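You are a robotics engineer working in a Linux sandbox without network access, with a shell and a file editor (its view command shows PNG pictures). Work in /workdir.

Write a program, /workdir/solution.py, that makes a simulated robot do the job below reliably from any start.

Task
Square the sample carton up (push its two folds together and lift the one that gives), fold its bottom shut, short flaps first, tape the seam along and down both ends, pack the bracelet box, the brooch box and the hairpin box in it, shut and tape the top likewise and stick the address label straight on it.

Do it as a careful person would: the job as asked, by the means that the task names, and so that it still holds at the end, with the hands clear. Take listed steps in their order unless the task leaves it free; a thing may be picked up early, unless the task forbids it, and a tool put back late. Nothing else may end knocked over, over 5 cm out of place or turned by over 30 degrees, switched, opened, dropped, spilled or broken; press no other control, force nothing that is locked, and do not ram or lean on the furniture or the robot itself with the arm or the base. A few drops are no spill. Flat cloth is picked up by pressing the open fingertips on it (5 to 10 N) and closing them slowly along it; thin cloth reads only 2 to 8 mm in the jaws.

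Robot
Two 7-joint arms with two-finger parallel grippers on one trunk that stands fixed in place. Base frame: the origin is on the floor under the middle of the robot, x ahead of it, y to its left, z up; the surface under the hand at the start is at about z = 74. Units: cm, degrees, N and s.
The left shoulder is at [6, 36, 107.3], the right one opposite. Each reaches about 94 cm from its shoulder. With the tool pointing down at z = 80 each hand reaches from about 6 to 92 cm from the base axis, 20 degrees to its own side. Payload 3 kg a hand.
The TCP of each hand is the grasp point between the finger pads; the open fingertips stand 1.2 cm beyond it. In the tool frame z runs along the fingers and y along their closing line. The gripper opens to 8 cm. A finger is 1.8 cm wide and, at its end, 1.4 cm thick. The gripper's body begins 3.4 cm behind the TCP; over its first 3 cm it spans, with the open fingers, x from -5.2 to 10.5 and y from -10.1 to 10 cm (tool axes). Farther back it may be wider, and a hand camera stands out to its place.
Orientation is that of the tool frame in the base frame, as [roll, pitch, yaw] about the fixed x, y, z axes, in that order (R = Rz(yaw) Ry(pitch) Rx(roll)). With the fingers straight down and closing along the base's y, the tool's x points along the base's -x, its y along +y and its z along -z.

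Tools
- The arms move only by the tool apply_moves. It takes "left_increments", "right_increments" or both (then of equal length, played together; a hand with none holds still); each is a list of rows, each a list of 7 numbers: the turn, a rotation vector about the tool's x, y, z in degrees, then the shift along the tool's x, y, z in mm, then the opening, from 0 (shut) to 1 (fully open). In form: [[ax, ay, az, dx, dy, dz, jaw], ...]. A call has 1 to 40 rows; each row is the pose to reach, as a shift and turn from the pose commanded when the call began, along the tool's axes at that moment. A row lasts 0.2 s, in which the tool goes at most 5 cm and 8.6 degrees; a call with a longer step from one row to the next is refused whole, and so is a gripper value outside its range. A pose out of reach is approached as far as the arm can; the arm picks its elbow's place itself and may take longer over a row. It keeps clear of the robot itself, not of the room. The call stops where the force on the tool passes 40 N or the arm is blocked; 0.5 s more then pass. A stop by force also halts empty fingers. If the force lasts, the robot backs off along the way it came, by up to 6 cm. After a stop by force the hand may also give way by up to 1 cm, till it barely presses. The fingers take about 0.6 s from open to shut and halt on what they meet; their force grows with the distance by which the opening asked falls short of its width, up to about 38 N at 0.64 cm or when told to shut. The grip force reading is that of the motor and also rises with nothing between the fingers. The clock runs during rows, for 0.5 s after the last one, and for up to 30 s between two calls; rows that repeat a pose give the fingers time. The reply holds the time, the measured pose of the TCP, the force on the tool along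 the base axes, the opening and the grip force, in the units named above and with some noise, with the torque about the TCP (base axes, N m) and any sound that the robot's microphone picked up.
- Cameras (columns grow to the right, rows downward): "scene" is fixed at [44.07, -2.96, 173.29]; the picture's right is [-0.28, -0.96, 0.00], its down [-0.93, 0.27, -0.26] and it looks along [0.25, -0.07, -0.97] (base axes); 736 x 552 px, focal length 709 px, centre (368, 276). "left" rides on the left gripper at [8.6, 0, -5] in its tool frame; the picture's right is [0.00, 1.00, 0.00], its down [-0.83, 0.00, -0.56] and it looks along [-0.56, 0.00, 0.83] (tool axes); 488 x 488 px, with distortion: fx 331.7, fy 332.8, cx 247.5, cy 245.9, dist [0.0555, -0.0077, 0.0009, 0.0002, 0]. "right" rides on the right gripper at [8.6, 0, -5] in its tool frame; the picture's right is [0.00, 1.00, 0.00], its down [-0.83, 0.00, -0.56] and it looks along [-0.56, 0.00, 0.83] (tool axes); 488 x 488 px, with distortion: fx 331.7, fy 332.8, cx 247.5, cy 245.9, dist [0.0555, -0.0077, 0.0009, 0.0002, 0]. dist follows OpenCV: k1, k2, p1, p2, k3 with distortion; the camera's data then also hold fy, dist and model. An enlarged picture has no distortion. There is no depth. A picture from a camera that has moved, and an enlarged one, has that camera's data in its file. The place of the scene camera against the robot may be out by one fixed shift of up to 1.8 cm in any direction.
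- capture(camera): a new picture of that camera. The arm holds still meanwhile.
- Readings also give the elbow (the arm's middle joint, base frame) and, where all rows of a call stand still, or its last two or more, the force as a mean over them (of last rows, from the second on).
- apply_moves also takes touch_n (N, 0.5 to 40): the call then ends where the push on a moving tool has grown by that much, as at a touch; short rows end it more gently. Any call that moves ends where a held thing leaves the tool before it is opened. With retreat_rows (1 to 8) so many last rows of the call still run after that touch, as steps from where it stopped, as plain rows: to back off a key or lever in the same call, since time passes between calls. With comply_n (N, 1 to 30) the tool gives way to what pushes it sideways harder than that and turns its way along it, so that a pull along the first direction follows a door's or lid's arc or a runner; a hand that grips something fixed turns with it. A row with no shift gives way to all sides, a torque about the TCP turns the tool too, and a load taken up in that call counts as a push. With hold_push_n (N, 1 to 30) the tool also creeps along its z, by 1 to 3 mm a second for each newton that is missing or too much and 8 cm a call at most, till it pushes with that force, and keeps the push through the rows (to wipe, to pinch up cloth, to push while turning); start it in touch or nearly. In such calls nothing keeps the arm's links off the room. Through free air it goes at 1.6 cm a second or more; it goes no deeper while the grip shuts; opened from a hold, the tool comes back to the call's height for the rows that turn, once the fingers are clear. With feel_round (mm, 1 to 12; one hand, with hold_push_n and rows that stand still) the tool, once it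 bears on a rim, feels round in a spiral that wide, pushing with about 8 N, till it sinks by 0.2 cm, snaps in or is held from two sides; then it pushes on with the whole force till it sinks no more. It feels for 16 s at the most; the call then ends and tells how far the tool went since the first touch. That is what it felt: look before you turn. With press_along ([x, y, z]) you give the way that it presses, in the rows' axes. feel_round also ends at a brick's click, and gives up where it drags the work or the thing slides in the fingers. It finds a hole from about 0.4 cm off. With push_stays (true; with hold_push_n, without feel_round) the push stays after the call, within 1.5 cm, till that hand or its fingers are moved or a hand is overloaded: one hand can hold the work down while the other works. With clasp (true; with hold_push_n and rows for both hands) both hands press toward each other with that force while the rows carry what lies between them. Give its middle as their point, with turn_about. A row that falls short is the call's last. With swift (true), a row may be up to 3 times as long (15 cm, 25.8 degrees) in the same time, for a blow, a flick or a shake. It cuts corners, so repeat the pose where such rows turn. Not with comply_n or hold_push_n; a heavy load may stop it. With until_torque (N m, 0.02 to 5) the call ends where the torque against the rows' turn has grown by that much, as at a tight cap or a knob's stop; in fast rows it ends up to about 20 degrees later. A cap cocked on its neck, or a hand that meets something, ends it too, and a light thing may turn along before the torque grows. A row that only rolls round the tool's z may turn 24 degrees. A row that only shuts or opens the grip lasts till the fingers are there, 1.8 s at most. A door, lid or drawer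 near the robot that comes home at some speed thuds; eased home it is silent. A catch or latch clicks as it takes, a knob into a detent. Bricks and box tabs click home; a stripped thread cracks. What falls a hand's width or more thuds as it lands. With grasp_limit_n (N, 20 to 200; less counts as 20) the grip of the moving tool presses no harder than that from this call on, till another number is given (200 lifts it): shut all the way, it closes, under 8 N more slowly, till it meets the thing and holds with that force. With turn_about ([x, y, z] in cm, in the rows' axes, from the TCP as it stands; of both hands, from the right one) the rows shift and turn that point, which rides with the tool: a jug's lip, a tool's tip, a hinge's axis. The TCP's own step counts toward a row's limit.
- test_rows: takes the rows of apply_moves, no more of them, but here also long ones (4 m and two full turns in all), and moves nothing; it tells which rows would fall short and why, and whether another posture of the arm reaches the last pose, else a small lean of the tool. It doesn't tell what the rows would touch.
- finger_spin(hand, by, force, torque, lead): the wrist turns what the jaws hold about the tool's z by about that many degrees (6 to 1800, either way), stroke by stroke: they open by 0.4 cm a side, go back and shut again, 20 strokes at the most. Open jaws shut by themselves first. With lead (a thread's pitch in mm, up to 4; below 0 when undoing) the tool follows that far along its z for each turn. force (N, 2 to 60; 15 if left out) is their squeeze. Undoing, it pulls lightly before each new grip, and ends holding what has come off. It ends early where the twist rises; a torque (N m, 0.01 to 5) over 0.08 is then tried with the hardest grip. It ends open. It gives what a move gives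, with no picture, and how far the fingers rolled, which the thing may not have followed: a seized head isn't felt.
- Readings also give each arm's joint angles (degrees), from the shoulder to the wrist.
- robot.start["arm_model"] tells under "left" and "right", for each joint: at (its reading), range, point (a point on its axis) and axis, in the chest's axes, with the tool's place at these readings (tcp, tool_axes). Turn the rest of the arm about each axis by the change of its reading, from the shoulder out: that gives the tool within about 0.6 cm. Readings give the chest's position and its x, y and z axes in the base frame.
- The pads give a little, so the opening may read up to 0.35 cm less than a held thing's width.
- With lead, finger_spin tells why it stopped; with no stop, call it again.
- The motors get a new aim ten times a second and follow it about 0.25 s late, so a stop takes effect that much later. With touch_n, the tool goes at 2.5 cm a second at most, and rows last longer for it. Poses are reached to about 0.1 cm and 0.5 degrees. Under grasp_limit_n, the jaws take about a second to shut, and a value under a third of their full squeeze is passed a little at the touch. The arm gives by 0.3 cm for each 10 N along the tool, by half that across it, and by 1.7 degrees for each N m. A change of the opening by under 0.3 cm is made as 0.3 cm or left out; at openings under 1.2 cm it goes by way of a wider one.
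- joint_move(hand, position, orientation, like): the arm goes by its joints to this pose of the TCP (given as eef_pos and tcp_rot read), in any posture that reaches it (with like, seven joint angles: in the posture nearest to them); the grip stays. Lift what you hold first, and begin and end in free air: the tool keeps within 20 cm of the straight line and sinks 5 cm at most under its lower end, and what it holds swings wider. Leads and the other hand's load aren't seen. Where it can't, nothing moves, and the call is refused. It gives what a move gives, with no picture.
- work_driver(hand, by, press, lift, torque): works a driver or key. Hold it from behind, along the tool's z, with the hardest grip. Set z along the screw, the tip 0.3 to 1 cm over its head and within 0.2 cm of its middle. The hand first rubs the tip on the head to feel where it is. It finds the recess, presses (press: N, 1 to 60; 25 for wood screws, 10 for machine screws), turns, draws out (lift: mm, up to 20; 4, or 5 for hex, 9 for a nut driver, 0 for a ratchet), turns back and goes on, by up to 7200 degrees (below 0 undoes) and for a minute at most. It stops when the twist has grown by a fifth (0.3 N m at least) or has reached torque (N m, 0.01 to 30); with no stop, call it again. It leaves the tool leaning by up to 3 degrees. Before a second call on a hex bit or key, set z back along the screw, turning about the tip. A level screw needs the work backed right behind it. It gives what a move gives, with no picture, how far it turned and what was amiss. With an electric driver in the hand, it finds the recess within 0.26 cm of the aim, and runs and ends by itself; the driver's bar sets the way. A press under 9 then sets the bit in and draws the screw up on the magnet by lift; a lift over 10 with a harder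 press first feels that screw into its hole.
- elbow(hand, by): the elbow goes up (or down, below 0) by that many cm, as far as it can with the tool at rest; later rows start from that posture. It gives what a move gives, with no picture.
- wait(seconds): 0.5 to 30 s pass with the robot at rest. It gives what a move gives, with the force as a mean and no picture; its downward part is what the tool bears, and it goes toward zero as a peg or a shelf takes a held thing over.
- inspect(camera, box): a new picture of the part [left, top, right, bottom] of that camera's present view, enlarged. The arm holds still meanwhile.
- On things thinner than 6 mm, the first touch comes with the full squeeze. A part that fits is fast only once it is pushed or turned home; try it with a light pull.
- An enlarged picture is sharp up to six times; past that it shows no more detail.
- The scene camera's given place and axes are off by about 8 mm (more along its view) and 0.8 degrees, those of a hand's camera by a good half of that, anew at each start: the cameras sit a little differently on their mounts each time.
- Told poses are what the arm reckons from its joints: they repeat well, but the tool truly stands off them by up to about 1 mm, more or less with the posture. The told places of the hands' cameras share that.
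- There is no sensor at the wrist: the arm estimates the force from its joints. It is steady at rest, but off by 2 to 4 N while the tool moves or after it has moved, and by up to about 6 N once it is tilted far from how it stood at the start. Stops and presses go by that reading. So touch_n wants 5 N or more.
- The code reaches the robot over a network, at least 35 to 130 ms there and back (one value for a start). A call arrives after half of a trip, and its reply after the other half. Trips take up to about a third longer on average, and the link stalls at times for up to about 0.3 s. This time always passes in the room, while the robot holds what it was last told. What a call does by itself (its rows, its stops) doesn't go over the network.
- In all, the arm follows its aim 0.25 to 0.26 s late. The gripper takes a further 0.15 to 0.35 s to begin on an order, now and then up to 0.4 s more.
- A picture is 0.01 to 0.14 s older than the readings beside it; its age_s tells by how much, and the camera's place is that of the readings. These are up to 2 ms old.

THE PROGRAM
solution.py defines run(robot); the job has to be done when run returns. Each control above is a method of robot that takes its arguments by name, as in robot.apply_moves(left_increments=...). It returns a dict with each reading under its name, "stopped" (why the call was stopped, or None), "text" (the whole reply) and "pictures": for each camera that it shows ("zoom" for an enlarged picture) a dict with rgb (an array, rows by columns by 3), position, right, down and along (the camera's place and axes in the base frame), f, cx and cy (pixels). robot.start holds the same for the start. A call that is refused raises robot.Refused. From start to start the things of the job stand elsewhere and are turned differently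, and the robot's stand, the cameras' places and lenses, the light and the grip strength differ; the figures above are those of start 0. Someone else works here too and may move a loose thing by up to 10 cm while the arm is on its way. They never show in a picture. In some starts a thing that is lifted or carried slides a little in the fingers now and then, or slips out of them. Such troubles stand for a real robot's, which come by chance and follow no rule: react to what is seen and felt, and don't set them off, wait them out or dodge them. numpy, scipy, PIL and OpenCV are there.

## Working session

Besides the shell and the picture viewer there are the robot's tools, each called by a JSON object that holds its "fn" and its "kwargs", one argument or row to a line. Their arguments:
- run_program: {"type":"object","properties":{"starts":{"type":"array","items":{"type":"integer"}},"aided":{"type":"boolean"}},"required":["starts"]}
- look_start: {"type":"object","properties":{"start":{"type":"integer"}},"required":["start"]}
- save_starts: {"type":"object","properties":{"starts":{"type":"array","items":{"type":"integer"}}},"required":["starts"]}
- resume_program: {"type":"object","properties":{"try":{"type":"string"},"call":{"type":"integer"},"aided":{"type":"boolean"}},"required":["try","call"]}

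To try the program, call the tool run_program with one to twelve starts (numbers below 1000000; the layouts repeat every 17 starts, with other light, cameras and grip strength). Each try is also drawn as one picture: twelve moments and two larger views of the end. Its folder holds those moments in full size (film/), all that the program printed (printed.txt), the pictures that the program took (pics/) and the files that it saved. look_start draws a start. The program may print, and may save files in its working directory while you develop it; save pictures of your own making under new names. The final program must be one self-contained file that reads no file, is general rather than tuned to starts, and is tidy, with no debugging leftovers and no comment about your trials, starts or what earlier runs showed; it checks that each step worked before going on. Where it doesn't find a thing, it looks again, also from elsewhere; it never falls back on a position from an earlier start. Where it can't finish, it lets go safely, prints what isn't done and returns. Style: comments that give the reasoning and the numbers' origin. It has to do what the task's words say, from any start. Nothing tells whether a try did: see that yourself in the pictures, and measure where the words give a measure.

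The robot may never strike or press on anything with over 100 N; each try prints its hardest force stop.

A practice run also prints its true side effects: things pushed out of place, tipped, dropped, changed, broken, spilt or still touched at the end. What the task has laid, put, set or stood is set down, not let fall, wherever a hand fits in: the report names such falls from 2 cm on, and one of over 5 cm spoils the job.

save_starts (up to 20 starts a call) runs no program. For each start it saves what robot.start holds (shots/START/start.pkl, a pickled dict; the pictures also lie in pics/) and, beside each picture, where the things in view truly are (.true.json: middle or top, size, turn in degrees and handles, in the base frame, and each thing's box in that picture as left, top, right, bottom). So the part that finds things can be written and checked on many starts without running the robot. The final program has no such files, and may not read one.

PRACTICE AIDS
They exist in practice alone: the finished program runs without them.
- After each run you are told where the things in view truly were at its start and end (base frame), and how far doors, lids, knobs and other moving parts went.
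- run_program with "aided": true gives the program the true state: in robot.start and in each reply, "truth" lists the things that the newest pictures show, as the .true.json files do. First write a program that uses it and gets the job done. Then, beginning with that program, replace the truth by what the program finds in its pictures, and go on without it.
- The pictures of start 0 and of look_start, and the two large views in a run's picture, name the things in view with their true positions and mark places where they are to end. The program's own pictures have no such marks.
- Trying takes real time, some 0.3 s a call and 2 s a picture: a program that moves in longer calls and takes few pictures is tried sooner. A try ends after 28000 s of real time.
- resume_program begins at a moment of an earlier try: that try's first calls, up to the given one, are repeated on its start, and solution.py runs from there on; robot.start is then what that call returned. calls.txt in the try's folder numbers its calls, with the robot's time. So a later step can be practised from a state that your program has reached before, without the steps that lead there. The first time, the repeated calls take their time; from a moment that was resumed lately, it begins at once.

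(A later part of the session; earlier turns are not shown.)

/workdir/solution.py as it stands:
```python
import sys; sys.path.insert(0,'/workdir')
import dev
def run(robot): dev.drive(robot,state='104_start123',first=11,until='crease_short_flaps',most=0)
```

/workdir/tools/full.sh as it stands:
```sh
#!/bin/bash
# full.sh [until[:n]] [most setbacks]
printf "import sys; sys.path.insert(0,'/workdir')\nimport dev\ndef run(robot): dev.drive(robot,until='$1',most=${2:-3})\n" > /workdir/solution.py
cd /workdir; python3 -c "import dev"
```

```bash
cd /workdir; grep -h "SETBACK" runs/10[034]_*/log.txt | cut -c1-170 | sed 's/; the commanded pose is now the measured one//' | sort | uniq -c | sort -rn | awk '{$1="";print}' | grep -v "slide_carton" | head -40; echo; for r in runs/104_*; do echo $r $(grep -A12 "STEP.* pack" $r/log.txt | grep -o "w[0-9.]*/[0-9]*" | tr '\n' ' '); done
```

```text
 !! SETBACK #90 stopped in row 4 (left hand): the force on the tool passed its limit at 40 N (the readings are from after the stop); the commanded pose is n open_tube:1392
 !! SETBACK #78 stopped in row 7 (left hand): the held thing left the tool clear_workplace:1220 set_box:1314
 !! SETBACK #592 the tape gun is not to be seen take_stock:1085 fallen_gun:945
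 !! SETBACK #565 the tape gun is not to be seen take_stock:1085 fallen_gun:945
 !! SETBACK #538 the tape gun is not to be seen take_stock:1085 fallen_gun:945
 !! SETBACK #530 the left hand fell short of its pose crease_short_flaps:1565 follow:1559
 !! SETBACK #511 the tape gun is not to be seen take_stock:1085 fallen_gun:945
 !! SETBACK #495 the left hand fell short of its pose crease_short_flaps:1565 follow:1559
 !! SETBACK #484 the tape gun is not to be seen take_stock:1085 fallen_gun:945
 !! SETBACK #460 the left hand fell short of its pose crease_short_flaps:1565 follow:1559
 !! SETBACK #457 the tape gun is not to be seen take_stock:1085 fallen_gun:945
 !! SETBACK #430 the tape gun is not to be seen take_stock:1085 fallen_gun:945
 !! SETBACK #425 the left hand fell short of its pose crease_short_flaps:1565 follow:1559
 !! SETBACK #406 stopped in row 11 (right hand): the held thing left the tool tape_seam:1835 carry_gun:1701
 !! SETBACK #403 the tape gun is not to be seen take_stock:1085 fallen_gun:945
 !! SETBACK #391 the left hand fell short of its pose crease_short_flaps:1565 follow:1559
 !! SETBACK #376 the tape gun is not to be seen take_stock:1085 fallen_gun:945
 !! SETBACK #356 the left hand fell short of its pose crease_short_flaps:1565 follow:1559
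 !! SETBACK #35 the bracelet box is not to be seen clear_workplace:1217 take_box:1298
 !! SETBACK #349 the tape gun is not to be seen take_stock:1085 fallen_gun:945
 !! SETBACK #341 stopped in row 3 (right hand): the held thing left the tool crease_short_flaps:1548 follow:1541
 !! SETBACK #334 stopped in row 16 (left hand): the force on the tool passed its limit at 48 N (the readings are from after the stop); the commanded pose is tape_seam:178
 !! SETBACK #322 the tape gun is not to be seen take_stock:1085 fallen_gun:945
 !! SETBACK #322 stopped in row 24 (left hand): the force on the tool passed its limit at 48 N (the readings are from after the stop); the commanded pose is tape_seam:181
 !! SETBACK #308 stopped in row 4 (left hand): the held thing left the tool pack:1324 carry_box:1293
 !! SETBACK #299 the carton is not to be seen tape_seam:1812 shut_long_flaps:1634
 !! SETBACK #295 the tape gun is not to be seen take_stock:1085 fallen_gun:945
 !! SETBACK #272 the bracelet box is not to be seen pack:1340 take_box:1298
 !! SETBACK #270 the left hand fell short of its pose spread_long_flaps:1593 move:231
 !! SETBACK #266 stopped in row 6 (left hand): the force on the tool passed its limit at 40 N (the readings are from after the stop); the commanded pose is n pack:1323 tak
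 !! SETBACK #23 stopped in row 4 (left hand): the held thing left the tool clear_workplace:1220 set_box:1314
 !! SETBACK #218 stopped in row 18 (right hand): the held thing left the tool tape_seam:1867 lay_gun:1707
 !! SETBACK #158 stopped in row 16 (right hand): the held thing left the tool tape_seam:1811 carry_gun:1677
 !! SETBACK #14 the left camera could not be calibrated on the table take_stock:1094 calibrate:832

runs/104_start119 w5.0/18 w5.0/19 w4.2/18 w4.2/17 w4.7/18 w4.7/18
runs/104_start120 w5.0/18 w5.0/18 w4.3/18 w4.3/17 w4.9/19 w4.9/18
runs/104_start121 w5.0/18 w5.0/18 w4.3/18 w4.3/18 w4.9/18 w4.9/19
runs/104_start122 w5.0/19 w5.0/17 w4.2/19 w4.2/19 w4.9/17 w4.9/17
runs/104_start123
runs/104_start124 w4.9/17 w4.9/16 w4.2/20 w4.2/20 w4.7/18 w4.7/18
runs/104_start125 w4.3/18 w4.3/18
runs/104_start126 w5.1/13 w5.1/13 w4.3/16 w4.3/16 w4.9/16 w4.9/17
runs/104_start127 w5.0/19 w5.0/19 w4.2/19 w4.2/19 w4.9/19 w4.9/19
runs/104_start128 w5.0/19 w5.0/19 w4.3/17 w4.3/17 w4.9/20 w4.9/20
runs/104_start129 w5.0/18 w5.0/17 w4.2/17 w4.2/17 w4.8/17 w4.7/17
runs/104_start130 w5.0/20 w5.0/20 w4.2/20 w4.2/21 w4.9/18 w4.9/18
```

```bash
cd /workdir; rm -rf view/src_112; cp -r src view/src_112; tools/full.sh "" 6; cat tools/bad.sh tools/story.sh; df -h /workdir | tail -1
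```

```text
#!/bin/bash
# bad.sh run_glob: only the troubles
for r in $(ls -d /workdir/runs/$1* | sort -V); do echo "== $(basename $r) $(grep -c ^STEP $r/log.txt) steps; $(grep ^STEP $r/log.txt | tail -1); $(tail -1 $r/log.txt | cut -c1-80)"; grep -E "^!!|passed its limit" $r/log.txt | cut -c1-${2:-170} | head -${3:-12}; done
#!/bin/bash
r=$(ls -d /workdir/runs/${1}* | sort -V | tail -1); basename $r; grep -E "^(!!|STEP|HALT|DONE|   true gun|   gun \[|#[0-9]+ REF)" $r/log.txt | grep -v "SETBACK.*dropped" | cut -c1-${3:-130} | head -${2:-70}
/dev/vda        252G  7.3G   74G   9% /
```

{"fn": "run_program", "kwargs": {
  "starts": [133,134,135,136,137,138,139,140,141,142,143,144],
  "aided": true
}}

```text
start 133: the program ran to its end; ended at 1050 s after 442 calls; force stops 0; side effects: none; picture: runs/113_start133/film.png
truly, at the start (base frame, cm): sample carton middle [60.2, -18.6, 74.2], turned -101.0 degrees; bracelet box middle [52.6, 10.9, 75.6], turned -41.0 degrees; sample carton inside top [56.1, -17.9, 81.8], turned -101.0 degrees; brooch box middle [64.7, -0.6, 75.8], turned 37.0 degrees; hairpin box middle [59.0, 26.7, 75.5], turned 178.0 degrees; address label middle [80.5, 9.7, 81.5], turned -108.0 degrees; sample carton front bottom flap middle [51.8, -17.0, 74.2], turned to 0.0 degrees (shut 90.0, open 0.0); sample carton left bottom flap middle [52.8, -13.7, 74.8], turned to 0.0 degrees (shut 90.0, open 0.0); sample carton back bottom flap middle [49.0, -31.8, 75.1], turned to 0.0 degrees (shut 90.0, open 0.0); sample carton left wall middle [60.9, -15.2, 74.8], turned to 2.0 degrees (shut 90.0, open 0.0); sample carton back wall middle [57.5, -33.4, 75.1], turned to 178.0 degrees (shut 90.0, open 0.0); sample carton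 right bottom flap middle [48.7, -35.3, 74.4], turned to -0.0 degrees (shut 90.0, open 0.0); sample carton right wall middle [56.8, -36.8, 74.4], turned to 2.0 degrees (shut 90.0, open 0.0); sample carton left top flap middle [69.0, -16.7, 74.8], turned to 0.0 degrees (shut 90.0, open 0.0); sample carton front top flap middle [68.7, -20.2, 74.2], turned to 0.0 degrees (shut 90.0, open 0.0); sample carton back top flap middle [65.9, -35.0, 75.1], turned to 0.0 degrees (shut 90.0, open 0.0)
truly, at the end (base frame, cm): sample carton middle [61.2, -11.0, 79.0], turned -57.0 degrees; address label middle [57.9, -13.3, 84.0], turned -147.0 degrees; sample carton right top flap middle [58.7, -21.7, 83.1], turned to 94.5 degrees (shut 90.0, open 0.0); sample carton back top flap middle [51.8, -17.8, 83.8], turned to 90.3 degrees (shut 90.0, open 0.0); blue tape gun middle [63.1, -55.5, 76.9], turned 7.0 degrees; sample carton back wall middle [48.6, -19.8, 79.0], turned to 92.6 degrees (shut 90.0, open 0.0); sample carton right wall middle [60.9, -24.9, 79.0], turned to 87.4 degrees (shut 90.0, open 0.0); sample carton front top flap middle [58.0, -13.1, 83.8], turned to 90.5 degrees (shut 90.0, open 0.0); sample carton left top flap middle [51.0, -9.1, 83.0], turned to 96.4 degrees (shut 90.0, open 0.0)
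truly, parts that move: sample carton front bottom flap turns from 90 (shut) to 0 (open) degrees: 0 at the start, -0.6 to 90.4 on the way, 90 at the end; sample carton left bottom flap turns from 90 (shut) to 0 (open) degrees: 0 at the start, 0 to 145.4 on the way, 89.7 at the end; sample carton back bottom flap turns from 90 (shut) to 0 (open) degrees: 0 at the start, -7.1 to 90.6 on the way, 90 at the end; sample carton left wall turns from 90 (shut) to 0 (open) degrees: 2 at the start, 2 to 107.2 on the way, 87.4 at the end; sample carton back wall turns from 90 (shut) to 0 (open) degrees: 178 at the start, 72.8 to 178 on the way, 92.6 at the end; sample carton right bottom flap turns from 90 (shut) to 0 (open) degrees: -0 at the start, -0.2 to 163.8 on the way, 89.7 at the end; sample carton right wall turns from 90 (shut) to 0 (open) degrees: 2 at the start, 2 to 107.2 on the way, 87.4 at the end; sample carton left top flap turns from 90 (shut) to 0 (open) degrees: 0 at the start, -1 to 158.3 on the way, 96.4 at the end
Setback: stopped in row 4 (left hand): the held thing left the tool; the commanded pose is now the measured one

start 134: the program ran to its end; ended at 971 s after 430 calls; force stops 0; side effects: none; picture: runs/113_start134/film.png
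truly, at the start (base frame, cm): sample carton middle [68.3, -8.3, 74.2], turned -91.0 degrees; bracelet box middle [71.2, 10.9, 75.6], turned -99.0 degrees; sample carton inside top [64.1, -8.2, 81.8], turned -91.0 degrees; brooch box middle [53.4, 9.0, 75.8], turned -12.0 degrees; hairpin box middle [68.7, 27.9, 75.5], turned 110.0 degrees; address label middle [86.0, 8.8, 81.5], turned -74.0 degrees; sample carton back bottom flap middle [59.4, -23.1, 75.1], turned to 0.0 degrees (shut 90.0, open 0.0); sample carton back wall middle [68.0, -23.3, 75.1], turned to 178.0 degrees (shut 90.0, open 0.0); sample carton back top flap middle [76.7, -23.4, 75.1], turned to 0.0 degrees (shut 90.0, open 0.0); sample carton front bottom flap middle [59.7, -8.1, 74.2], turned to 0.0 degrees (shut 90.0, open 0.0); sample carton left bottom flap middle [60.1, -4.6, 74.8], turned to 0.0 degrees (shut 90.0, open 0.0); label feeder middle [88.5, 9.5, 77.7], turned -74.0 degrees; blue tape gun middle [70.3, -54.0, 76.9], turned 24.0 degrees; sample carton left wall middle [68.3, -4.8, 74.8], turned to 2.0 degrees (shut 90.0, open 0.0); sample carton front top flap middle [76.9, -8.4, 74.2], turned to 0.0 degrees (shut 90.0, open 0.0); sample carton left top flap middle [76.6, -4.9, 74.8], turned to 0.0 degrees (shut 90.0, open 0.0)
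truly, at the end (base frame, cm): sample carton middle [58.5, -9.7, 79.0], turned -58.0 degrees; address label middle [55.2, -11.8, 84.0], turned -149.0 degrees; sample carton right top flap middle [55.8, -20.3, 83.1], turned to 95.3 degrees (shut 90.0, open 0.0); sample carton back top flap middle [49.0, -16.3, 83.8], turned to 90.4 degrees (shut 90.0, open 0.0); sample carton right wall middle [58.0, -23.5, 79.0], turned to 87.4 degrees (shut 90.0, open 0.0); sample carton back wall middle [45.7, -18.3, 79.0], turned to 92.6 degrees (shut 90.0, open 0.0); blue tape gun middle [70.5, -53.9, 76.9], turned 25.0 degrees; sample carton front top flap middle [55.2, -11.7, 83.8], turned to 90.4 degrees (shut 90.0, open 0.0)
truly, parts that move: sample carton back bottom flap turns from 90 (shut) to 0 (open) degrees: 0 at the start, -7.2 to 90.6 on the way, 90 at the end; sample carton back wall turns from 90 (shut) to 0 (open) degrees: 178 at the start, 72.7 to 178 on the way, 92.6 at the end; sample carton back top flap turns from 90 (shut) to 0 (open) degrees: 0 at the start, -149.2 to 90.5 on the way, 90.4 at the end; sample carton front bottom flap turns from 90 (shut) to 0 (open) degrees: 0 at the start, -0.6 to 90.4 on the way, 90 at the end; sample carton left bottom flap turns from 90 (shut) to 0 (open) degrees: 0 at the start, 0 to 146.2 on the way, 89.7 at the end; sample carton left wall turns from 90 (shut) to 0 (open) degrees: 2 at the start, 2 to 107.3 on the way, 87.4 at the end; sample carton front top flap turns from 90 (shut) to 0 (open) degrees: 0 at the start, -138.5 to 90.5 on the way, 90.4 at the end; sample carton left top flap turns from 90 (shut) to 0 (open) degrees: 0 at the start, -0.9 to 155.4 on the way, 94.6 at the end

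start 135: the program ran to its end; ended at 1046 s after 448 calls; force stops 0; side effects: none; picture: runs/113_start135/film.png
truly, at the start (base frame, cm): bracelet box middle [57.3, -14.4, 75.6], turned 70.0 degrees; sample carton inside top [65.8, -31.3, 81.8], turned -108.0 degrees; brooch box middle [69.8, -8.7, 75.8], turned -6.0 degrees; hairpin box middle [68.8, 7.2, 75.5], turned 11.0 degrees; address label middle [81.8, -0.4, 81.5], turned -86.0 degrees; sample carton back bottom flap middle [57.0, -44.3, 75.1], turned to 0.0 degrees (shut 90.0, open 0.0); sample carton front bottom flap middle [61.5, -30.0, 74.2], turned to 0.0 degrees (shut 90.0, open 0.0); sample carton left bottom flap middle [63.0, -26.8, 74.8], turned to 0.0 degrees (shut 90.0, open 0.0); sample carton back wall middle [65.2, -46.9, 75.1], turned to 178.0 degrees (shut 90.0, open 0.0); sample carton left wall middle [70.8, -29.3, 74.8], turned to 2.0 degrees (shut 90.0, open 0.0); sample carton back top flap middle [73.5, -49.5, 75.1], turned to 0.0 degrees (shut 90.0, open 0.0); sample carton front top flap middle [78.0, -35.2, 74.2], turned to 0.0 degrees (shut 90.0, open 0.0); sample carton left top flap middle [78.7, -31.8, 74.8], turned to 0.0 degrees (shut 90.0, open 0.0); blue tape gun middle [65.1, -65.6, 76.9], turned -21.0 degrees
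truly, at the end (base frame, cm): sample carton middle [57.3, -18.3, 79.0], turned -59.0 degrees; address label middle [54.1, -20.3, 84.0], turned -149.0 degrees; sample carton right top flap middle [54.5, -28.9, 83.0], turned to 96.7 degrees (shut 90.0, open 0.0); sample carton back top flap middle [47.7, -24.7, 83.8], turned to 90.4 degrees (shut 90.0, open 0.0); sample carton right wall middle [56.6, -32.1, 79.0], turned to 87.4 degrees (shut 90.0, open 0.0); sample carton back wall middle [44.4, -26.7, 79.0], turned to 92.6 degrees (shut 90.0, open 0.0); sample carton front top flap middle [54.0, -20.2, 83.8], turned to 90.4 degrees (shut 90.0, open 0.0); sample carton left top flap middle [47.2, -16.0, 83.2], turned to 93.8 degrees (shut 90.0, open 0.0); sample carton left wall middle [45.1, -12.9, 79.0], turned to 87.4 degrees (shut 90.0, open 0.0); blue tape gun middle [65.3, -65.6, 76.9], turned -20.0 degrees
truly, parts that move: sample carton back bottom flap turns from 90 (shut) to 0 (open) degrees: 0 at the start, -6.5 to 90.6 on the way, 90 at the end; sample carton front bottom flap turns from 90 (shut) to 0 (open) degrees: 0 at the start, -0.3 to 90.4 on the way, 90 at the end; sample carton left bottom flap turns from 90 (shut) to 0 (open) degrees: 0 at the start, 0 to 143.9 on the way, 89.7 at the end; sample carton back wall turns from 90 (shut) to 0 (open) degrees: 178 at the start, 72.8 to 178 on the way, 92.6 at the end; sample carton left wall turns from 90 (shut) to 0 (open) degrees: 2 at the start, 2 to 107.2 on the way, 87.4 at the end; sample carton back top flap turns from 90 (shut) to 0 (open) degrees: 0 at the start, -148.3 to 90.5 on the way, 90.4 at the end; sample carton front top flap turns from 90 (shut) to 0 (open) degrees: 0 at the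 start, -139.7 to 90.4 on the way, 90.4 at the end; sample carton left top flap turns from 90 (shut) to 0 (open) degrees: 0 at the start, -1 to 154.6 on the way, 93.8 at the end

start 136: the program ran to its end; ended at 983 s after 419 calls; force stops 0; side effects: none; picture: runs/113_start136/film.png
truly, at the start (base frame, cm): sample carton middle [64.8, -18.4, 74.2], turned -82.0 degrees; bracelet box middle [69.3, 1.3, 75.6], turned -71.0 degrees; sample carton inside top [60.6, -19.0, 81.8], turned -82.0 degrees; brooch box middle [57.4, 5.8, 75.8], turned -169.0 degrees; hairpin box middle [51.8, 20.2, 75.5], turned 26.0 degrees; address label middle [73.2, 19.3, 81.5], turned -100.0 degrees; sample carton back bottom flap middle [58.3, -34.4, 75.1], turned to 0.0 degrees (shut 90.0, open 0.0); sample carton back wall middle [66.8, -33.2, 75.1], turned to 178.0 degrees (shut 90.0, open 0.0); label feeder middle [75.7, 18.8, 77.7], turned -100.0 degrees; sample carton front bottom flap middle [56.2, -19.6, 74.2], turned to 0.0 degrees (shut 90.0, open 0.0); sample carton left bottom flap middle [56.1, -16.1, 74.8], turned to 0.0 degrees (shut 90.0, open 0.0); blue tape gun middle [66.7, -51.7, 76.9], turned -23.0 degrees; sample carton back top flap middle [75.4, -32.1, 75.1], turned to 0.0 degrees (shut 90.0, open 0.0); sample carton left wall middle [64.3, -14.9, 74.8], turned to 2.0 degrees (shut 90.0, open 0.0); sample carton front top flap middle [73.3, -17.2, 74.2], turned to 0.0 degrees (shut 90.0, open 0.0); sample carton left top flap middle [72.4, -13.8, 74.8], turned to 0.0 degrees (shut 90.0, open 0.0)
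truly, at the end (base frame, cm): sample carton middle [61.0, -8.6, 79.0], turned -59.0 degrees; address label middle [58.1, -11.4, 84.0], turned -149.0 degrees; sample carton right top flap middle [58.3, -19.3, 83.2], turned to 93.5 degrees (shut 90.0, open 0.0); sample carton back top flap middle [51.5, -15.2, 83.8], turned to 90.3 degrees (shut 90.0, open 0.0); sample carton right wall middle [60.4, -22.5, 79.0], turned to 87.4 degrees (shut 90.0, open 0.0); blue tape gun middle [66.8, -51.8, 76.9], turned -23.0 degrees; sample carton back wall middle [48.2, -17.1, 79.0], turned to 92.6 degrees (shut 90.0, open 0.0); sample carton front top flap middle [57.8, -10.6, 83.8], turned to 90.4 degrees (shut 90.0, open 0.0)
truly, parts that move: sample carton back bottom flap turns from 90 (shut) to 0 (open) degrees: 0 at the start, -7 to 90.6 on the way, 90 at the end; sample carton back wall turns from 90 (shut) to 0 (open) degrees: 178 at the start, 73.1 to 178 on the way, 92.6 at the end; sample carton front bottom flap turns from 90 (shut) to 0 (open) degrees: 0 at the start, -0.3 to 90.6 on the way, 90 at the end; sample carton left bottom flap turns from 90 (shut) to 0 (open) degrees: 0 at the start, 0 to 148.3 on the way, 89.7 at the end; sample carton back top flap turns from 90 (shut) to 0 (open) degrees: 0 at the start, -147.5 to 90.4 on the way, 90.3 at the end; sample carton left wall turns from 90 (shut) to 0 (open) degrees: 2 at the start, 2 to 106.9 on the way, 87.4 at the end; sample carton front top flap turns from 90 (shut) to 0 (open) degrees: 0 at the start, -140.1 to 90.5 on the way, 90.4 at the end; sample carton left top flap turns from 90 (shut) to 0 (open) degrees: 0 at the start, -1 to 157.7 on the way, 95.7 at the end

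start 137: the program ran to its end; ended at 1029 s after 457 calls; force stops 0; side effects: none; picture: runs/113_start137/film.png
truly, at the start (base frame, cm): bracelet box middle [63.6, -7.4, 75.6], turned 43.0 degrees; sample carton inside top [56.8, -27.4, 81.8], turned -172.0 degrees; brooch box middle [49.9, 20.5, 75.8], turned -126.0 degrees; hairpin box middle [48.9, 7.1, 75.5], turned 39.0 degrees; address label middle [79.3, 2.9, 81.5], turned -65.0 degrees; sample carton back wall middle [42.5, -33.6, 75.1], turned to 178.0 degrees (shut 90.0, open 0.0); sample carton left wall middle [60.8, -31.1, 74.8], turned to 2.0 degrees (shut 90.0, open 0.0); sample carton back top flap middle [43.7, -42.1, 75.1], turned to 0.0 degrees (shut 90.0, open 0.0); sample carton back bottom flap middle [41.3, -25.0, 75.1], turned to 0.0 degrees (shut 90.0, open 0.0); sample carton front top flap middle [58.5, -40.1, 74.2], turned to 0.0 degrees (shut 90.0, open 0.0); sample carton left top flap middle [61.9, -39.3, 74.8], turned to 0.0 degrees (shut 90.0, open 0.0); sample carton front bottom flap middle [56.2, -23.0, 74.2], turned to 0.0 degrees (shut 90.0, open 0.0); sample carton left bottom flap middle [59.7, -22.9, 74.8], turned to 0.0 degrees (shut 90.0, open 0.0); sample carton right top flap middle [40.1, -42.2, 74.4], turned to -0.0 degrees (shut 90.0, open 0.0); label feeder middle [81.7, 3.9, 77.7], turned -65.0 degrees
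truly, at the end (base frame, cm): sample carton middle [58.5, -19.4, 79.0], turned -58.0 degrees; address label middle [55.3, -21.6, 84.0], turned -148.0 degrees; sample carton right top flap middle [55.8, -30.0, 83.1], turned to 94.2 degrees (shut 90.0, open 0.0); sample carton back top flap middle [49.0, -26.0, 83.8], turned to 90.3 degrees (shut 90.0, open 0.0); sample carton back wall middle [45.7, -28.0, 79.0], turned to 92.6 degrees (shut 90.0, open 0.0); sample carton right wall middle [57.9, -33.2, 79.0], turned to 87.4 degrees (shut 90.0, open 0.0); sample carton front top flap middle [55.2, -21.4, 83.8], turned to 90.4 degrees (shut 90.0, open 0.0); sample carton left top flap middle [48.4, -17.3, 83.1], turned to 94.5 degrees (shut 90.0, open 0.0); blue tape gun middle [63.9, -63.5, 76.9], turned -9.0 degrees; sample carton left wall middle [46.2, -14.1, 79.0], turned to 87.4 degrees (shut 90.0, open 0.0)
truly, parts that move: sample carton back wall turns from 90 (shut) to 0 (open) degrees: 178 at the start, 72.8 to 178 on the way, 92.6 at the end; sample carton left wall turns from 90 (shut) to 0 (open) degrees: 2 at the start, 2 to 107.2 on the way, 87.4 at the end; sample carton back top flap turns from 90 (shut) to 0 (open) degrees: 0 at the start, -150 to 90.4 on the way, 90.3 at the end; sample carton back bottom flap turns from 90 (shut) to 0 (open) degrees: 0 at the start, -6.6 to 90.5 on the way, 90 at the end; sample carton front top flap turns from 90 (shut) to 0 (open) degrees: 0 at the start, -138.4 to 90.4 on the way, 90.4 at the end; sample carton left top flap turns from 90 (shut) to 0 (open) degrees: 0 at the start, -1.1 to 156 on the way, 94.5 at the end; sample carton front bottom flap turns from 90 (shut) to 0 (open) degrees: 0 at the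 start, -0.5 to 90.4 on the way, 90 at the end; sample carton left bottom flap turns from 90 (shut) to 0 (open) degrees: 0 at the start, 0 to 144 on the way, 89.7 at the end

start 138: the program ran to its end; ended at 1060 s after 461 calls; force stops 0; side effects: none; picture: runs/113_start138/film.png
truly, at the start (base frame, cm): bracelet box middle [69.7, -5.2, 75.6], turned 139.0 degrees; sample carton inside top [70.3, -24.6, 81.8], turned -175.0 degrees; brooch box middle [55.0, -9.6, 75.8], turned 152.0 degrees; hairpin box middle [65.8, 8.3, 75.5], turned 34.0 degrees; address label middle [84.4, -2.1, 81.5], turned -84.0 degrees; sample carton right wall middle [52.2, -30.4, 74.4], turned to 2.0 degrees (shut 90.0, open 0.0); sample carton right top flap middle [53.0, -38.6, 74.4], turned to -0.0 degrees (shut 90.0, open 0.0); sample carton back wall middle [55.8, -30.1, 75.1], turned to 178.0 degrees (shut 90.0, open 0.0); sample carton back top flap middle [56.5, -38.7, 75.1], turned to 0.0 degrees (shut 90.0, open 0.0); sample carton right bottom flap middle [51.6, -22.2, 74.4], turned to -0.0 degrees (shut 90.0, open 0.0); sample carton back bottom flap middle [55.0, -21.5, 75.1], turned to 0.0 degrees (shut 90.0, open 0.0); sample carton front top flap middle [71.4, -37.4, 74.2], turned to 0.0 degrees (shut 90.0, open 0.0); sample carton front bottom flap middle [70.0, -20.2, 74.2], turned to 0.0 degrees (shut 90.0, open 0.0); sample carton left wall middle [74.2, -28.5, 74.8], turned to 2.0 degrees (shut 90.0, open 0.0); sample carton left top flap middle [74.9, -36.7, 74.8], turned to 0.0 degrees (shut 90.0, open 0.0); label feeder middle [87.0, -1.9, 77.7], turned -84.0 degrees
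truly, at the end (base frame, cm): sample carton middle [53.9, -13.2, 79.0], turned -59.0 degrees; address label middle [50.5, -15.3, 84.0], turned -149.0 degrees; sample carton right top flap middle [51.1, -23.9, 83.1], turned to 95.2 degrees (shut 90.0, open 0.0); sample carton back top flap middle [44.3, -19.7, 83.8], turned to 90.4 degrees (shut 90.0, open 0.0); sample carton right wall middle [53.2, -27.0, 79.0], turned to 87.4 degrees (shut 90.0, open 0.0); sample carton back wall middle [41.0, -21.6, 79.0], turned to 92.6 degrees (shut 90.0, open 0.0); sample carton front top flap middle [50.6, -15.2, 83.8], turned to 90.5 degrees (shut 90.0, open 0.0); sample carton left top flap middle [43.8, -11.0, 83.0], turned to 97.0 degrees (shut 90.0, open 0.0); blue tape gun middle [65.4, -68.9, 76.9], turned 15.0 degrees
truly, parts that move: sample carton right wall turns from 90 (shut) to 0 (open) degrees: 2 at the start, 2 to 107.7 on the way, 87.4 at the end; sample carton right top flap turns from 90 (shut) to 0 (open) degrees: -0 at the start, -0.1 to 155.6 on the way, 95.2 at the end; sample carton back wall turns from 90 (shut) to 0 (open) degrees: 178 at the start, 72.3 to 178 on the way, 92.6 at the end; sample carton back top flap turns from 90 (shut) to 0 (open) degrees: 0 at the start, -149.4 to 90.5 on the way, 90.4 at the end; sample carton right bottom flap turns from 90 (shut) to 0 (open) degrees: -0 at the start, -0 to 162.7 on the way, 89.9 at the end; sample carton back bottom flap turns from 90 (shut) to 0 (open) degrees: 0 at the start, -6.9 to 90.7 on the way, 90 at the end; sample carton front top flap turns from 90 (shut) to 0 (open) degrees: 0 at the start, -138.9 to 90.5 on the way, 90.5 at the end; sample carton front bottom flap turns from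 90 (shut) to 0 (open) degrees: 0 at the start, -0.2 to 90.6 on the way, 90 at the end
Setback: the left camera could not be calibrated on the table

start 139: the program ran to its end; ended at 1764 s after 750 calls; force stops 1, the hardest at 40 N; side effects: none; picture: runs/113_start139/film.png
truly, at the start (base frame, cm): sample carton middle [72.8, -31.5, 74.2], turned -86.0 degrees; bracelet box middle [73.4, -12.2, 75.6], turned -14.0 degrees; sample carton inside top [68.6, -31.8, 81.8], turned -86.0 degrees; brooch box middle [63.6, -8.8, 75.8], turned 126.0 degrees; hairpin box middle [69.7, 8.7, 75.5], turned -90.0 degrees; address label middle [84.8, -0.9, 81.5], turned -92.0 degrees; sample carton back bottom flap middle [65.1, -47.0, 75.1], turned to 0.0 degrees (shut 90.0, open 0.0); sample carton front bottom flap middle [64.1, -32.1, 74.2], turned to 0.0 degrees (shut 90.0, open 0.0); sample carton left bottom flap middle [64.3, -28.5, 74.8], turned to 0.0 degrees (shut 90.0, open 0.0); sample carton right bottom flap middle [65.7, -50.5, 74.4], turned to -0.0 degrees (shut 90.0, open 0.0); sample carton back wall middle [73.7, -46.5, 75.1], turned to 178.0 degrees (shut 90.0, open 0.0); sample carton left wall middle [72.5, -28.0, 74.8], turned to 2.0 degrees (shut 90.0, open 0.0)
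truly, at the end (base frame, cm): sample carton middle [61.7, -10.4, 79.0], turned -58.0 degrees; address label middle [84.8, -0.9, 81.5], turned -92.0 degrees; sample carton right top flap middle [59.1, -21.1, 83.1], turned to 94.3 degrees (shut 90.0, open 0.0); sample carton left top flap middle [51.6, -8.3, 82.9], turned to 97.3 degrees (shut 90.0, open 0.0); sample carton back top flap middle [52.3, -17.0, 83.8], turned to 90.4 degrees (shut 90.0, open 0.0); sample carton front top flap middle [58.5, -12.4, 83.8], turned to 90.5 degrees (shut 90.0, open 0.0); sample carton left wall middle [49.5, -5.2, 79.0], turned to 87.4 degrees (shut 90.0, open 0.0); sample carton right wall middle [61.2, -24.3, 79.0], turned to 87.4 degrees (shut 90.0, open 0.0); sample carton back wall middle [49.0, -19.0, 79.0], turned to 92.6 degrees (shut 90.0, open 0.0); label feeder middle [87.4, -1.0, 77.7], turned -92.0 degrees
truly, parts that move: sample carton back bottom flap turns from 90 (shut) to 0 (open) degrees: 0 at the start, -6.8 to 90.6 on the way, 90 at the end; sample carton front bottom flap turns from 90 (shut) to 0 (open) degrees: 0 at the start, -0.3 to 90.6 on the way, 90 at the end; sample carton left bottom flap turns from 90 (shut) to 0 (open) degrees: 0 at the start, 0 to 155.6 on the way, 89.7 at the end; sample carton right bottom flap turns from 90 (shut) to 0 (open) degrees: -0 at the start, -0.2 to 154.5 on the way, 89.7 at the end; sample carton back wall turns from 90 (shut) to 0 (open) degrees: 178 at the start, 73.5 to 178 on the way, 92.6 at the end; sample carton left wall turns from 90 (shut) to 0 (open) degrees: 2 at the start, 2 to 106.5 on the way, 87.4 at the end; sample carton right wall turns from 90 (shut) to 0 (open) degrees: 2 at the start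, 2 to 106.5 on the way, 87.4 at the end; sample carton right top flap turns from 90 (shut) to 0 (open) degrees: -0 at the start, -0 to 155.2 on the way, 94.3 at the end
Setback: stopped in row 13 (left hand): the held thing left the tool; the commanded pose is now the measured one
Setback: stopped in row 6 (right hand): the held thing left the tool; the commanded pose is now the measured one
Setback: the right hand fell short of its pose
Setback: there is no tape on the left end
Setback: there is no tape on the left end
Setback: stopped in row 6 (right hand): the force on the tool passed its limit at 40 N (the readings are from after the stop); the commanded pose is now the measured one
Setback: there is no tape on the left end

start 140: the program ran to its end; ended at 964 s after 411 calls; force stops 0; side effects: none; picture: runs/113_start140/film.png
truly, at the start (base frame, cm): sample carton middle [66.5, -14.0, 74.2], turned -93.0 degrees; bracelet box middle [68.0, 6.8, 75.6], turned 150.0 degrees; sample carton inside top [62.3, -13.8, 81.8], turned -93.0 degrees; brooch box middle [51.8, 11.8, 75.8], turned -61.0 degrees; hairpin box middle [51.0, 26.4, 75.5], turned 151.0 degrees; address label middle [78.5, 17.6, 81.5], turned -98.0 degrees; sample carton back bottom flap middle [57.1, -28.5, 75.1], turned to 0.0 degrees (shut 90.0, open 0.0); sample carton front bottom flap middle [57.9, -13.5, 74.2], turned to 0.0 degrees (shut 90.0, open 0.0); sample carton back wall middle [65.7, -29.0, 75.1], turned to 178.0 degrees (shut 90.0, open 0.0); sample carton left bottom flap middle [58.5, -10.1, 74.8], turned to 0.0 degrees (shut 90.0, open 0.0); sample carton left wall middle [66.7, -10.5, 74.8], turned to 2.0 degrees (shut 90.0, open 0.0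); sample carton back top flap middle [74.3, -29.5, 75.1], turned to 0.0 degrees (shut 90.0, open 0.0); label feeder middle [81.0, 17.2, 77.7], turned -98.0 degrees; sample carton front top flap middle [75.2, -14.5, 74.2], turned to 0.0 degrees (shut 90.0, open 0.0); sample carton left top flap middle [75.0, -11.0, 74.8], turned to 0.0 degrees (shut 90.0, open 0.0); blue tape gun middle [68.7, -51.2, 76.9], turned 13.0 degrees
truly, at the end (base frame, cm): sample carton middle [60.8, -5.7, 79.0], turned -59.0 degrees; address label middle [57.6, -8.2, 84.0], turned -149.0 degrees; sample carton right top flap middle [58.1, -16.3, 82.9], turned to 97.1 degrees (shut 90.0, open 0.0); blue tape gun middle [68.7, -51.0, 76.9], turned 14.0 degrees; sample carton back top flap middle [51.3, -12.2, 83.8], turned to 90.4 degrees (shut 90.0, open 0.0); sample carton right wall middle [60.2, -19.5, 79.0], turned to 87.4 degrees (shut 90.0, open 0.0); sample carton back wall middle [48.0, -14.2, 79.0], turned to 92.6 degrees (shut 90.0, open 0.0)
truly, parts that move: sample carton back bottom flap turns from 90 (shut) to 0 (open) degrees: 0 at the start, -6.8 to 90.6 on the way, 90 at the end; sample carton front bottom flap turns from 90 (shut) to 0 (open) degrees: 0 at the start, -0.3 to 90.5 on the way, 90 at the end; sample carton back wall turns from 90 (shut) to 0 (open) degrees: 178 at the start, 73.6 to 178 on the way, 92.6 at the end; sample carton left bottom flap turns from 90 (shut) to 0 (open) degrees: 0 at the start, 0 to 145.2 on the way, 89.7 at the end; sample carton left wall turns from 90 (shut) to 0 (open) degrees: 2 at the start, 2 to 106.4 on the way, 87.4 at the end; sample carton back top flap turns from 90 (shut) to 0 (open) degrees: 0 at the start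, -149.2 to 90.5 on the way, 90.4 at the end; sample carton front top flap turns from 90 (shut) to 0 (open) degrees: 0 at the start, -139.5 to 90.4 on the way, 90.4 at the end; sample carton left top flap turns from 90 (shut) to 0 (open) degrees: 0 at the start, -1.1 to 154.3 on the way, 94 at the end

start 141: the program ran to its end; ended at 1002 s after 425 calls; force stops 0; side effects: none; picture: runs/113_start141/film.png
truly, at the start (base frame, cm): sample carton middle [62.5, -17.8, 74.2], turned -71.0 degrees; bracelet box middle [71.6, 7.7, 75.6], turned -147.0 degrees; sample carton inside top [58.5, -19.2, 81.8], turned -71.0 degrees; brooch box middle [57.3, 6.3, 75.8], turned -18.0 degrees; hairpin box middle [60.4, 27.7, 75.5], turned -96.0 degrees; address label middle [82.8, 13.3, 81.5], turned -93.0 degrees; sample carton left bottom flap middle [53.5, -17.2, 74.8], turned to 0.0 degrees (shut 90.0, open 0.0); sample carton front bottom flap middle [54.3, -20.7, 74.2], turned to 0.0 degrees (shut 90.0, open 0.0); sample carton back bottom flap middle [59.3, -34.8, 75.1], turned to 0.0 degrees (shut 90.0, open 0.0); sample carton left wall middle [61.3, -14.5, 74.8], turned to 2.0 degrees (shut 90.0, open 0.0); label feeder middle [85.4, 13.2, 77.7], turned -93.0 degrees; sample carton back wall middle [67.4, -32.0, 75.1], turned to 178.0 degrees (shut 90.0, open 0.0); sample carton left top flap middle [69.1, -11.8, 74.8], turned to 0.0 degrees (shut 90.0, open 0.0); sample carton front top flap middle [70.6, -15.0, 74.2], turned to 0.0 degrees (shut 90.0, open 0.0); sample carton back top flap middle [75.6, -29.1, 75.1], turned to 0.0 degrees (shut 90.0, open 0.0); blue tape gun middle [65.3, -52.8, 76.9], turned -8.0 degrees
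truly, at the end (base frame, cm): sample carton middle [60.9, -9.1, 79.0], turned -59.0 degrees; address label middle [57.9, -11.4, 84.0], turned -149.0 degrees; sample carton right top flap middle [58.1, -19.8, 83.1], turned to 95.2 degrees (shut 90.0, open 0.0); sample carton back top flap middle [51.3, -15.6, 83.8], turned to 90.4 degrees (shut 90.0, open 0.0); sample carton right wall middle [60.2, -23.0, 79.0], turned to 87.4 degrees (shut 90.0, open 0.0); blue tape gun middle [65.5, -52.8, 76.9], turned -8.0 degrees; sample carton back wall middle [48.0, -17.5, 79.0], turned to 92.6 degrees (shut 90.0, open 0.0); sample carton front top flap middle [57.6, -11.1, 83.8], turned to 90.4 degrees (shut 90.0, open 0.0)
truly, parts that move: sample carton left bottom flap turns from 90 (shut) to 0 (open) degrees: 0 at the start, 0 to 147.9 on the way, 89.7 at the end; sample carton front bottom flap turns from 90 (shut) to 0 (open) degrees: 0 at the start, -0.7 to 90.5 on the way, 90 at the end; sample carton back bottom flap turns from 90 (shut) to 0 (open) degrees: 0 at the start, -6.8 to 90.6 on the way, 90 at the end; sample carton left wall turns from 90 (shut) to 0 (open) degrees: 2 at the start, 2 to 107.5 on the way, 87.4 at the end; sample carton back wall turns from 90 (shut) to 0 (open) degrees: 178 at the start, 72.5 to 178 on the way, 92.6 at the end; sample carton left top flap turns from 90 (shut) to 0 (open) degrees: 0 at the start, -1 to 157.1 on the way, 95.9 at the end; sample carton front top flap turns from 90 (shut) to 0 (open) degrees: 0 at the start, -139.3 to 90.5 on the way, 90.4 at the end; sample carton back top flap turns from 90 (shut) to 0 (open) degrees: 0 at the start, -149.6 to 90.5 on the way, 90.4 at the end

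start 142: the program ran to its end; ended at 984 s after 435 calls; force stops 0; side effects: none; picture: runs/113_start142/film.png
truly, at the start (base frame, cm): sample carton middle [71.0, -31.8, 74.2], turned -111.0 degrees; bracelet box middle [60.3, -10.1, 75.6], turned -139.0 degrees; sample carton inside top [67.1, -30.3, 81.8], turned -111.0 degrees; brooch box middle [48.7, -9.7, 75.8], turned -76.0 degrees; hairpin box middle [56.6, 13.1, 75.5], turned -44.0 degrees; address label middle [85.1, -2.9, 81.5], turned -95.0 degrees; sample carton back bottom flap middle [57.5, -42.6, 75.1], turned to 0.0 degrees (shut 90.0, open 0.0); sample carton right bottom flap middle [56.6, -46.0, 74.4], turned to -0.0 degrees (shut 90.0, open 0.0); sample carton front bottom flap middle [63.0, -28.7, 74.2], turned to 0.0 degrees (shut 90.0, open 0.0); sample carton back wall middle [65.5, -45.8, 75.1], turned to 178.0 degrees (shut 90.0, open 0.0); sample carton left bottom flap middle [64.6, -25.5, 74.8], turned to 0.0 degrees (shut 90.0, open 0.0); sample carton left wall middle [72.3, -28.5, 74.8], turned to 2.0 degrees (shut 90.0, open 0.0); sample carton back top flap middle [73.6, -48.9, 75.1], turned to 0.0 degrees (shut 90.0, open 0.0)
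truly, at the end (base frame, cm): sample carton middle [54.2, -11.2, 79.0], turned -59.0 degrees; address label middle [51.1, -13.4, 84.0], turned -150.0 degrees; sample carton right top flap middle [51.4, -21.8, 83.1], turned to 94.4 degrees (shut 90.0, open 0.0); sample carton right wall middle [53.4, -25.0, 79.0], turned to 87.4 degrees (shut 90.0, open 0.0); sample carton back top flap middle [44.6, -17.6, 83.8], turned to 90.3 degrees (shut 90.0, open 0.0); sample carton back wall middle [41.3, -19.5, 79.0], turned to 92.6 degrees (shut 90.0, open 0.0); sample carton front top flap middle [50.9, -13.1, 83.8], turned to 90.5 degrees (shut 90.0, open 0.0); sample carton left top flap middle [44.1, -8.9, 83.0], turned to 96.0 degrees (shut 90.0, open 0.0)
truly, parts that move: sample carton back bottom flap turns from 90 (shut) to 0 (open) degrees: 0 at the start, -6.9 to 90.6 on the way, 90 at the end; sample carton right bottom flap turns from 90 (shut) to 0 (open) degrees: -0 at the start, -0.4 to 162.3 on the way, 89.9 at the end; sample carton front bottom flap turns from 90 (shut) to 0 (open) degrees: 0 at the start, -0.5 to 90.6 on the way, 90 at the end; sample carton back wall turns from 90 (shut) to 0 (open) degrees: 178 at the start, 72.8 to 178 on the way, 92.6 at the end; sample carton left bottom flap turns from 90 (shut) to 0 (open) degrees: 0 at the start, 0 to 145 on the way, 89.7 at the end; sample carton left wall turns from 90 (shut) to 0 (open) degrees: 2 at the start, 2 to 107.2 on the way, 87.4 at the end; sample carton back top flap turns from 90 (shut) to 0 (open) degrees: 0 at the start, -150.5 to 90.4 on the way, 90.3 at the end; sample carton right wall turns from 90 (shut) to 0 (open) degrees: 2 at the start, 2 to 107.2 on the way, 87.4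 at the end

start 143: the program ran to its end; ended at 995 s after 420 calls; force stops 0; side effects: none; picture: runs/113_start143/film.png
truly, at the start (base frame, cm): bracelet box middle [76.1, 2.2, 75.6], turned -4.0 degrees; sample carton inside top [72.1, -25.5, 81.8], turned -102.0 degrees; brooch box middle [81.3, 18.9, 75.8], turned 95.0 degrees; hairpin box middle [53.8, -6.1, 75.5], turned -114.0 degrees; address label middle [89.1, 1.3, 81.5], turned -115.0 degrees; sample carton back bottom flap middle [64.5, -39.2, 75.1], turned to 0.0 degrees (shut 90.0, open 0.0); sample carton right bottom flap middle [64.1, -42.7, 74.4], turned to -0.0 degrees (shut 90.0, open 0.0); sample carton front bottom flap middle [67.7, -24.6, 74.2], turned to 0.0 degrees (shut 90.0, open 0.0); sample carton back wall middle [72.9, -41.1, 75.1], turned to 178.0 degrees (shut 90.0, open 0.0); sample carton left bottom flap middle [68.9, -21.2, 74.8], turned to 0.0 degrees (shut 90.0, open 0.0); sample carton left wall middle [76.9, -23.0, 74.8], turned to 2.0 degrees (shut 90.0, open 0.0); sample carton back top flap middle [81.4, -42.9, 75.1], turned to 0.0 degrees (shut 90.0, open 0.0); blue tape gun middle [73.5, -59.8, 76.9], turned 5.0 degrees; sample carton front top flap middle [84.6, -28.3, 74.2], turned to 0.0 degrees (shut 90.0, open 0.0); sample carton left top flap middle [85.0, -24.8, 74.8], turned to 0.0 degrees (shut 90.0, open 0.0); label feeder middle [91.5, 0.2, 77.7], turned -115.0 degrees
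truly, at the end (base frame, cm): sample carton middle [61.4, -10.3, 79.0], turned -59.0 degrees; address label middle [58.6, -12.9, 84.0], turned -149.0 degrees; sample carton right top flap middle [58.7, -20.9, 82.9], turned to 98.1 degrees (shut 90.0, open 0.0); sample carton back top flap middle [51.9, -16.8, 83.8], turned to 90.5 degrees (shut 90.0, open 0.0); sample carton right wall middle [60.7, -24.1, 79.0], turned to 87.4 degrees (shut 90.0, open 0.0); sample carton back wall middle [48.6, -18.7, 79.0], turned to 92.6 degrees (shut 90.0, open 0.0); sample carton front top flap middle [58.1, -12.2, 83.8], turned to 90.4 degrees (shut 90.0, open 0.0); sample carton left top flap middle [51.4, -8.1, 83.2], turned to 93.2 degrees (shut 90.0, open 0.0)
truly, parts that move: sample carton back bottom flap turns from 90 (shut) to 0 (open) degrees: 0 at the start, -7.1 to 90.4 on the way, 90 at the end; sample carton right bottom flap turns from 90 (shut) to 0 (open) degrees: -0 at the start, -0.1 to 167.1 on the way, 89.8 at the end; sample carton front bottom flap turns from 90 (shut) to 0 (open) degrees: 0 at the start, -0.4 to 90.3 on the way, 90 at the end; sample carton back wall turns from 90 (shut) to 0 (open) degrees: 178 at the start, 73 to 178 on the way, 92.6 at the end; sample carton left bottom flap turns from 90 (shut) to 0 (open) degrees: 0 at the start, 0 to 141.5 on the way, 89.7 at the end; sample carton left wall turns from 90 (shut) to 0 (open) degrees: 2 at the start, 2 to 107 on the way, 87.4 at the end; sample carton back top flap turns from 90 (shut) to 0 (open) degrees: 0 at the start, -149.1 to 90.6 on the way, 90.5 at the end; sample carton front top flap turns from 90 (shut) to 0 (open) degrees: 0 at the start, -138.4 to 90.4 on the way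, 90.4 at the end

start 144: the program ran to its end; ended at 802 s after 389 calls; force stops 0; side effects: none; picture: runs/113_start144/film.png
truly, at the start (base frame, cm): sample carton middle [57.3, -29.7, 74.2], turned -55.0 degrees; bracelet box middle [47.2, -10.7, 75.6], turned 102.0 degrees; sample carton inside top [53.8, -32.2, 81.8], turned -55.0 degrees; brooch box middle [65.1, 2.0, 75.8], turned 123.0 degrees; hairpin box middle [50.5, -0.1, 75.5], turned 126.0 degrees; address label middle [77.3, 0.6, 81.5], turned -115.0 degrees; sample carton left bottom flap middle [48.5, -31.6, 74.8], turned to 0.0 degrees (shut 90.0, open 0.0); sample carton front bottom flap middle [50.2, -34.7, 74.2], turned to 0.0 degrees (shut 90.0, open 0.0); sample carton left wall middle [55.3, -26.9, 74.8], turned to 2.0 degrees (shut 90.0, open 0.0); sample carton left top flap middle [62.0, -22.2, 74.8], turned to 0.0 degrees (shut 90.0, open 0.0); sample carton back bottom flap middle [58.7, -47.0, 75.1], turned to 0.0 degrees (shut 90.0, open 0.0); sample carton front top flap middle [64.3, -24.8, 74.2], turned to 0.0 degrees (shut 90.0, open 0.0); sample carton back wall middle [65.8, -42.1, 75.1], turned to 178.0 degrees (shut 90.0, open 0.0); sample carton back top flap middle [72.9, -37.1, 75.1], turned to 0.0 degrees (shut 90.0, open 0.0)
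truly, at the end (base frame, cm): sample carton middle [47.6, -18.0, 86.4], turned -58.0 degrees; bracelet box middle [69.1, 18.0, 75.6], turned 91.0 degrees; sample carton inside top [54.2, -13.9, 90.6], turned -58.0 degrees; brooch box middle [40.4, 18.2, 75.8], turned 93.0 degrees; hairpin box middle [53.0, 18.0, 75.5], turned 90.0 degrees; address label middle [77.3, 0.6, 81.5], turned -115.0 degrees; sample carton back bottom flap middle [58.4, -12.0, 93.5], turned to 53.3 degrees (shut 90.0, open 0.0); sample carton left bottom flap middle [50.3, -8.0, 90.9], turned to 89.6 degrees (shut 90.0, open 0.0); sample carton back wall middle [61.0, -10.4, 86.4], turned to 92.6 degrees (shut 90.0, open 0.0); sample carton left wall middle [48.5, -4.7, 86.4], turned to 87.4 degrees (shut 90.0, open 0.0); blue tape gun middle [59.1, -40.2, 76.9], turned -106.0 degrees; sample carton right wall middle [60.2, -23.7, 86.4], turned to 87.4 degrees (shut 90.0, open 0.0); sample carton right bottom flap middle [58.4, -20.4, 90.2], turned to 99.6 degrees (shut 90.0, open 0.0); sample carton front bottom flap middle [50.2, -16.3, 93.5], turned to 53.3 degrees (shut 90.0, open 0.0); label feeder middle [79.7, -0.4, 77.7], turned -115.0 degrees; sample carton back top flap middle [60.9, -10.5, 77.8], turned to 1.4 degrees (shut 90.0, open 0.0)
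truly, parts that move: sample carton left bottom flap turns from 90 (shut) to 0 (open) degrees: 0 at the start, 0 to 144.2 on the way, 89.6 at the end; sample carton front bottom flap turns from 90 (shut) to 0 (open) degrees: 0 at the start, -0.4 to 90.3 on the way, 53.3 at the end; sample carton left wall turns from 90 (shut) to 0 (open) degrees: 2 at the start, 2 to 107.2 on the way, 87.4 at the end; sample carton left top flap turns from 90 (shut) to 0 (open) degrees: 0 at the start, -0.9 to 0 on the way, -0.9 at the end; sample carton back bottom flap turns from 90 (shut) to 0 (open) degrees: 0 at the start, -7.1 to 90.3 on the way, 53.3 at the end; sample carton front top flap turns from 90 (shut) to 0 (open) degrees: 0 at the start, 0 to 1.9 on the way, 0.8 at the end; sample carton back wall turns from 90 (shut) to 0 (open) degrees: 178 at the start, 72.8 to 178 on the way, 92.6 at the end; sample carton back top flap turns from 90 (shut) to 0 (open) degrees: 0 at the start, 0 to 1.6 on the way, 1.4 at the end
Setback: stopped in row 5 (left hand): the held thing left the tool; the commanded pose is now the measured one
Setback: the label is not to be seen
Setback: stopped in row 7 (right hand): the held thing left the tool; the commanded pose is now the measured one
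Setback: the label is not to be seen
Setback: the label is not to be seen
Setback: the label is not to be seen
Setback: the label is not to be seen
```

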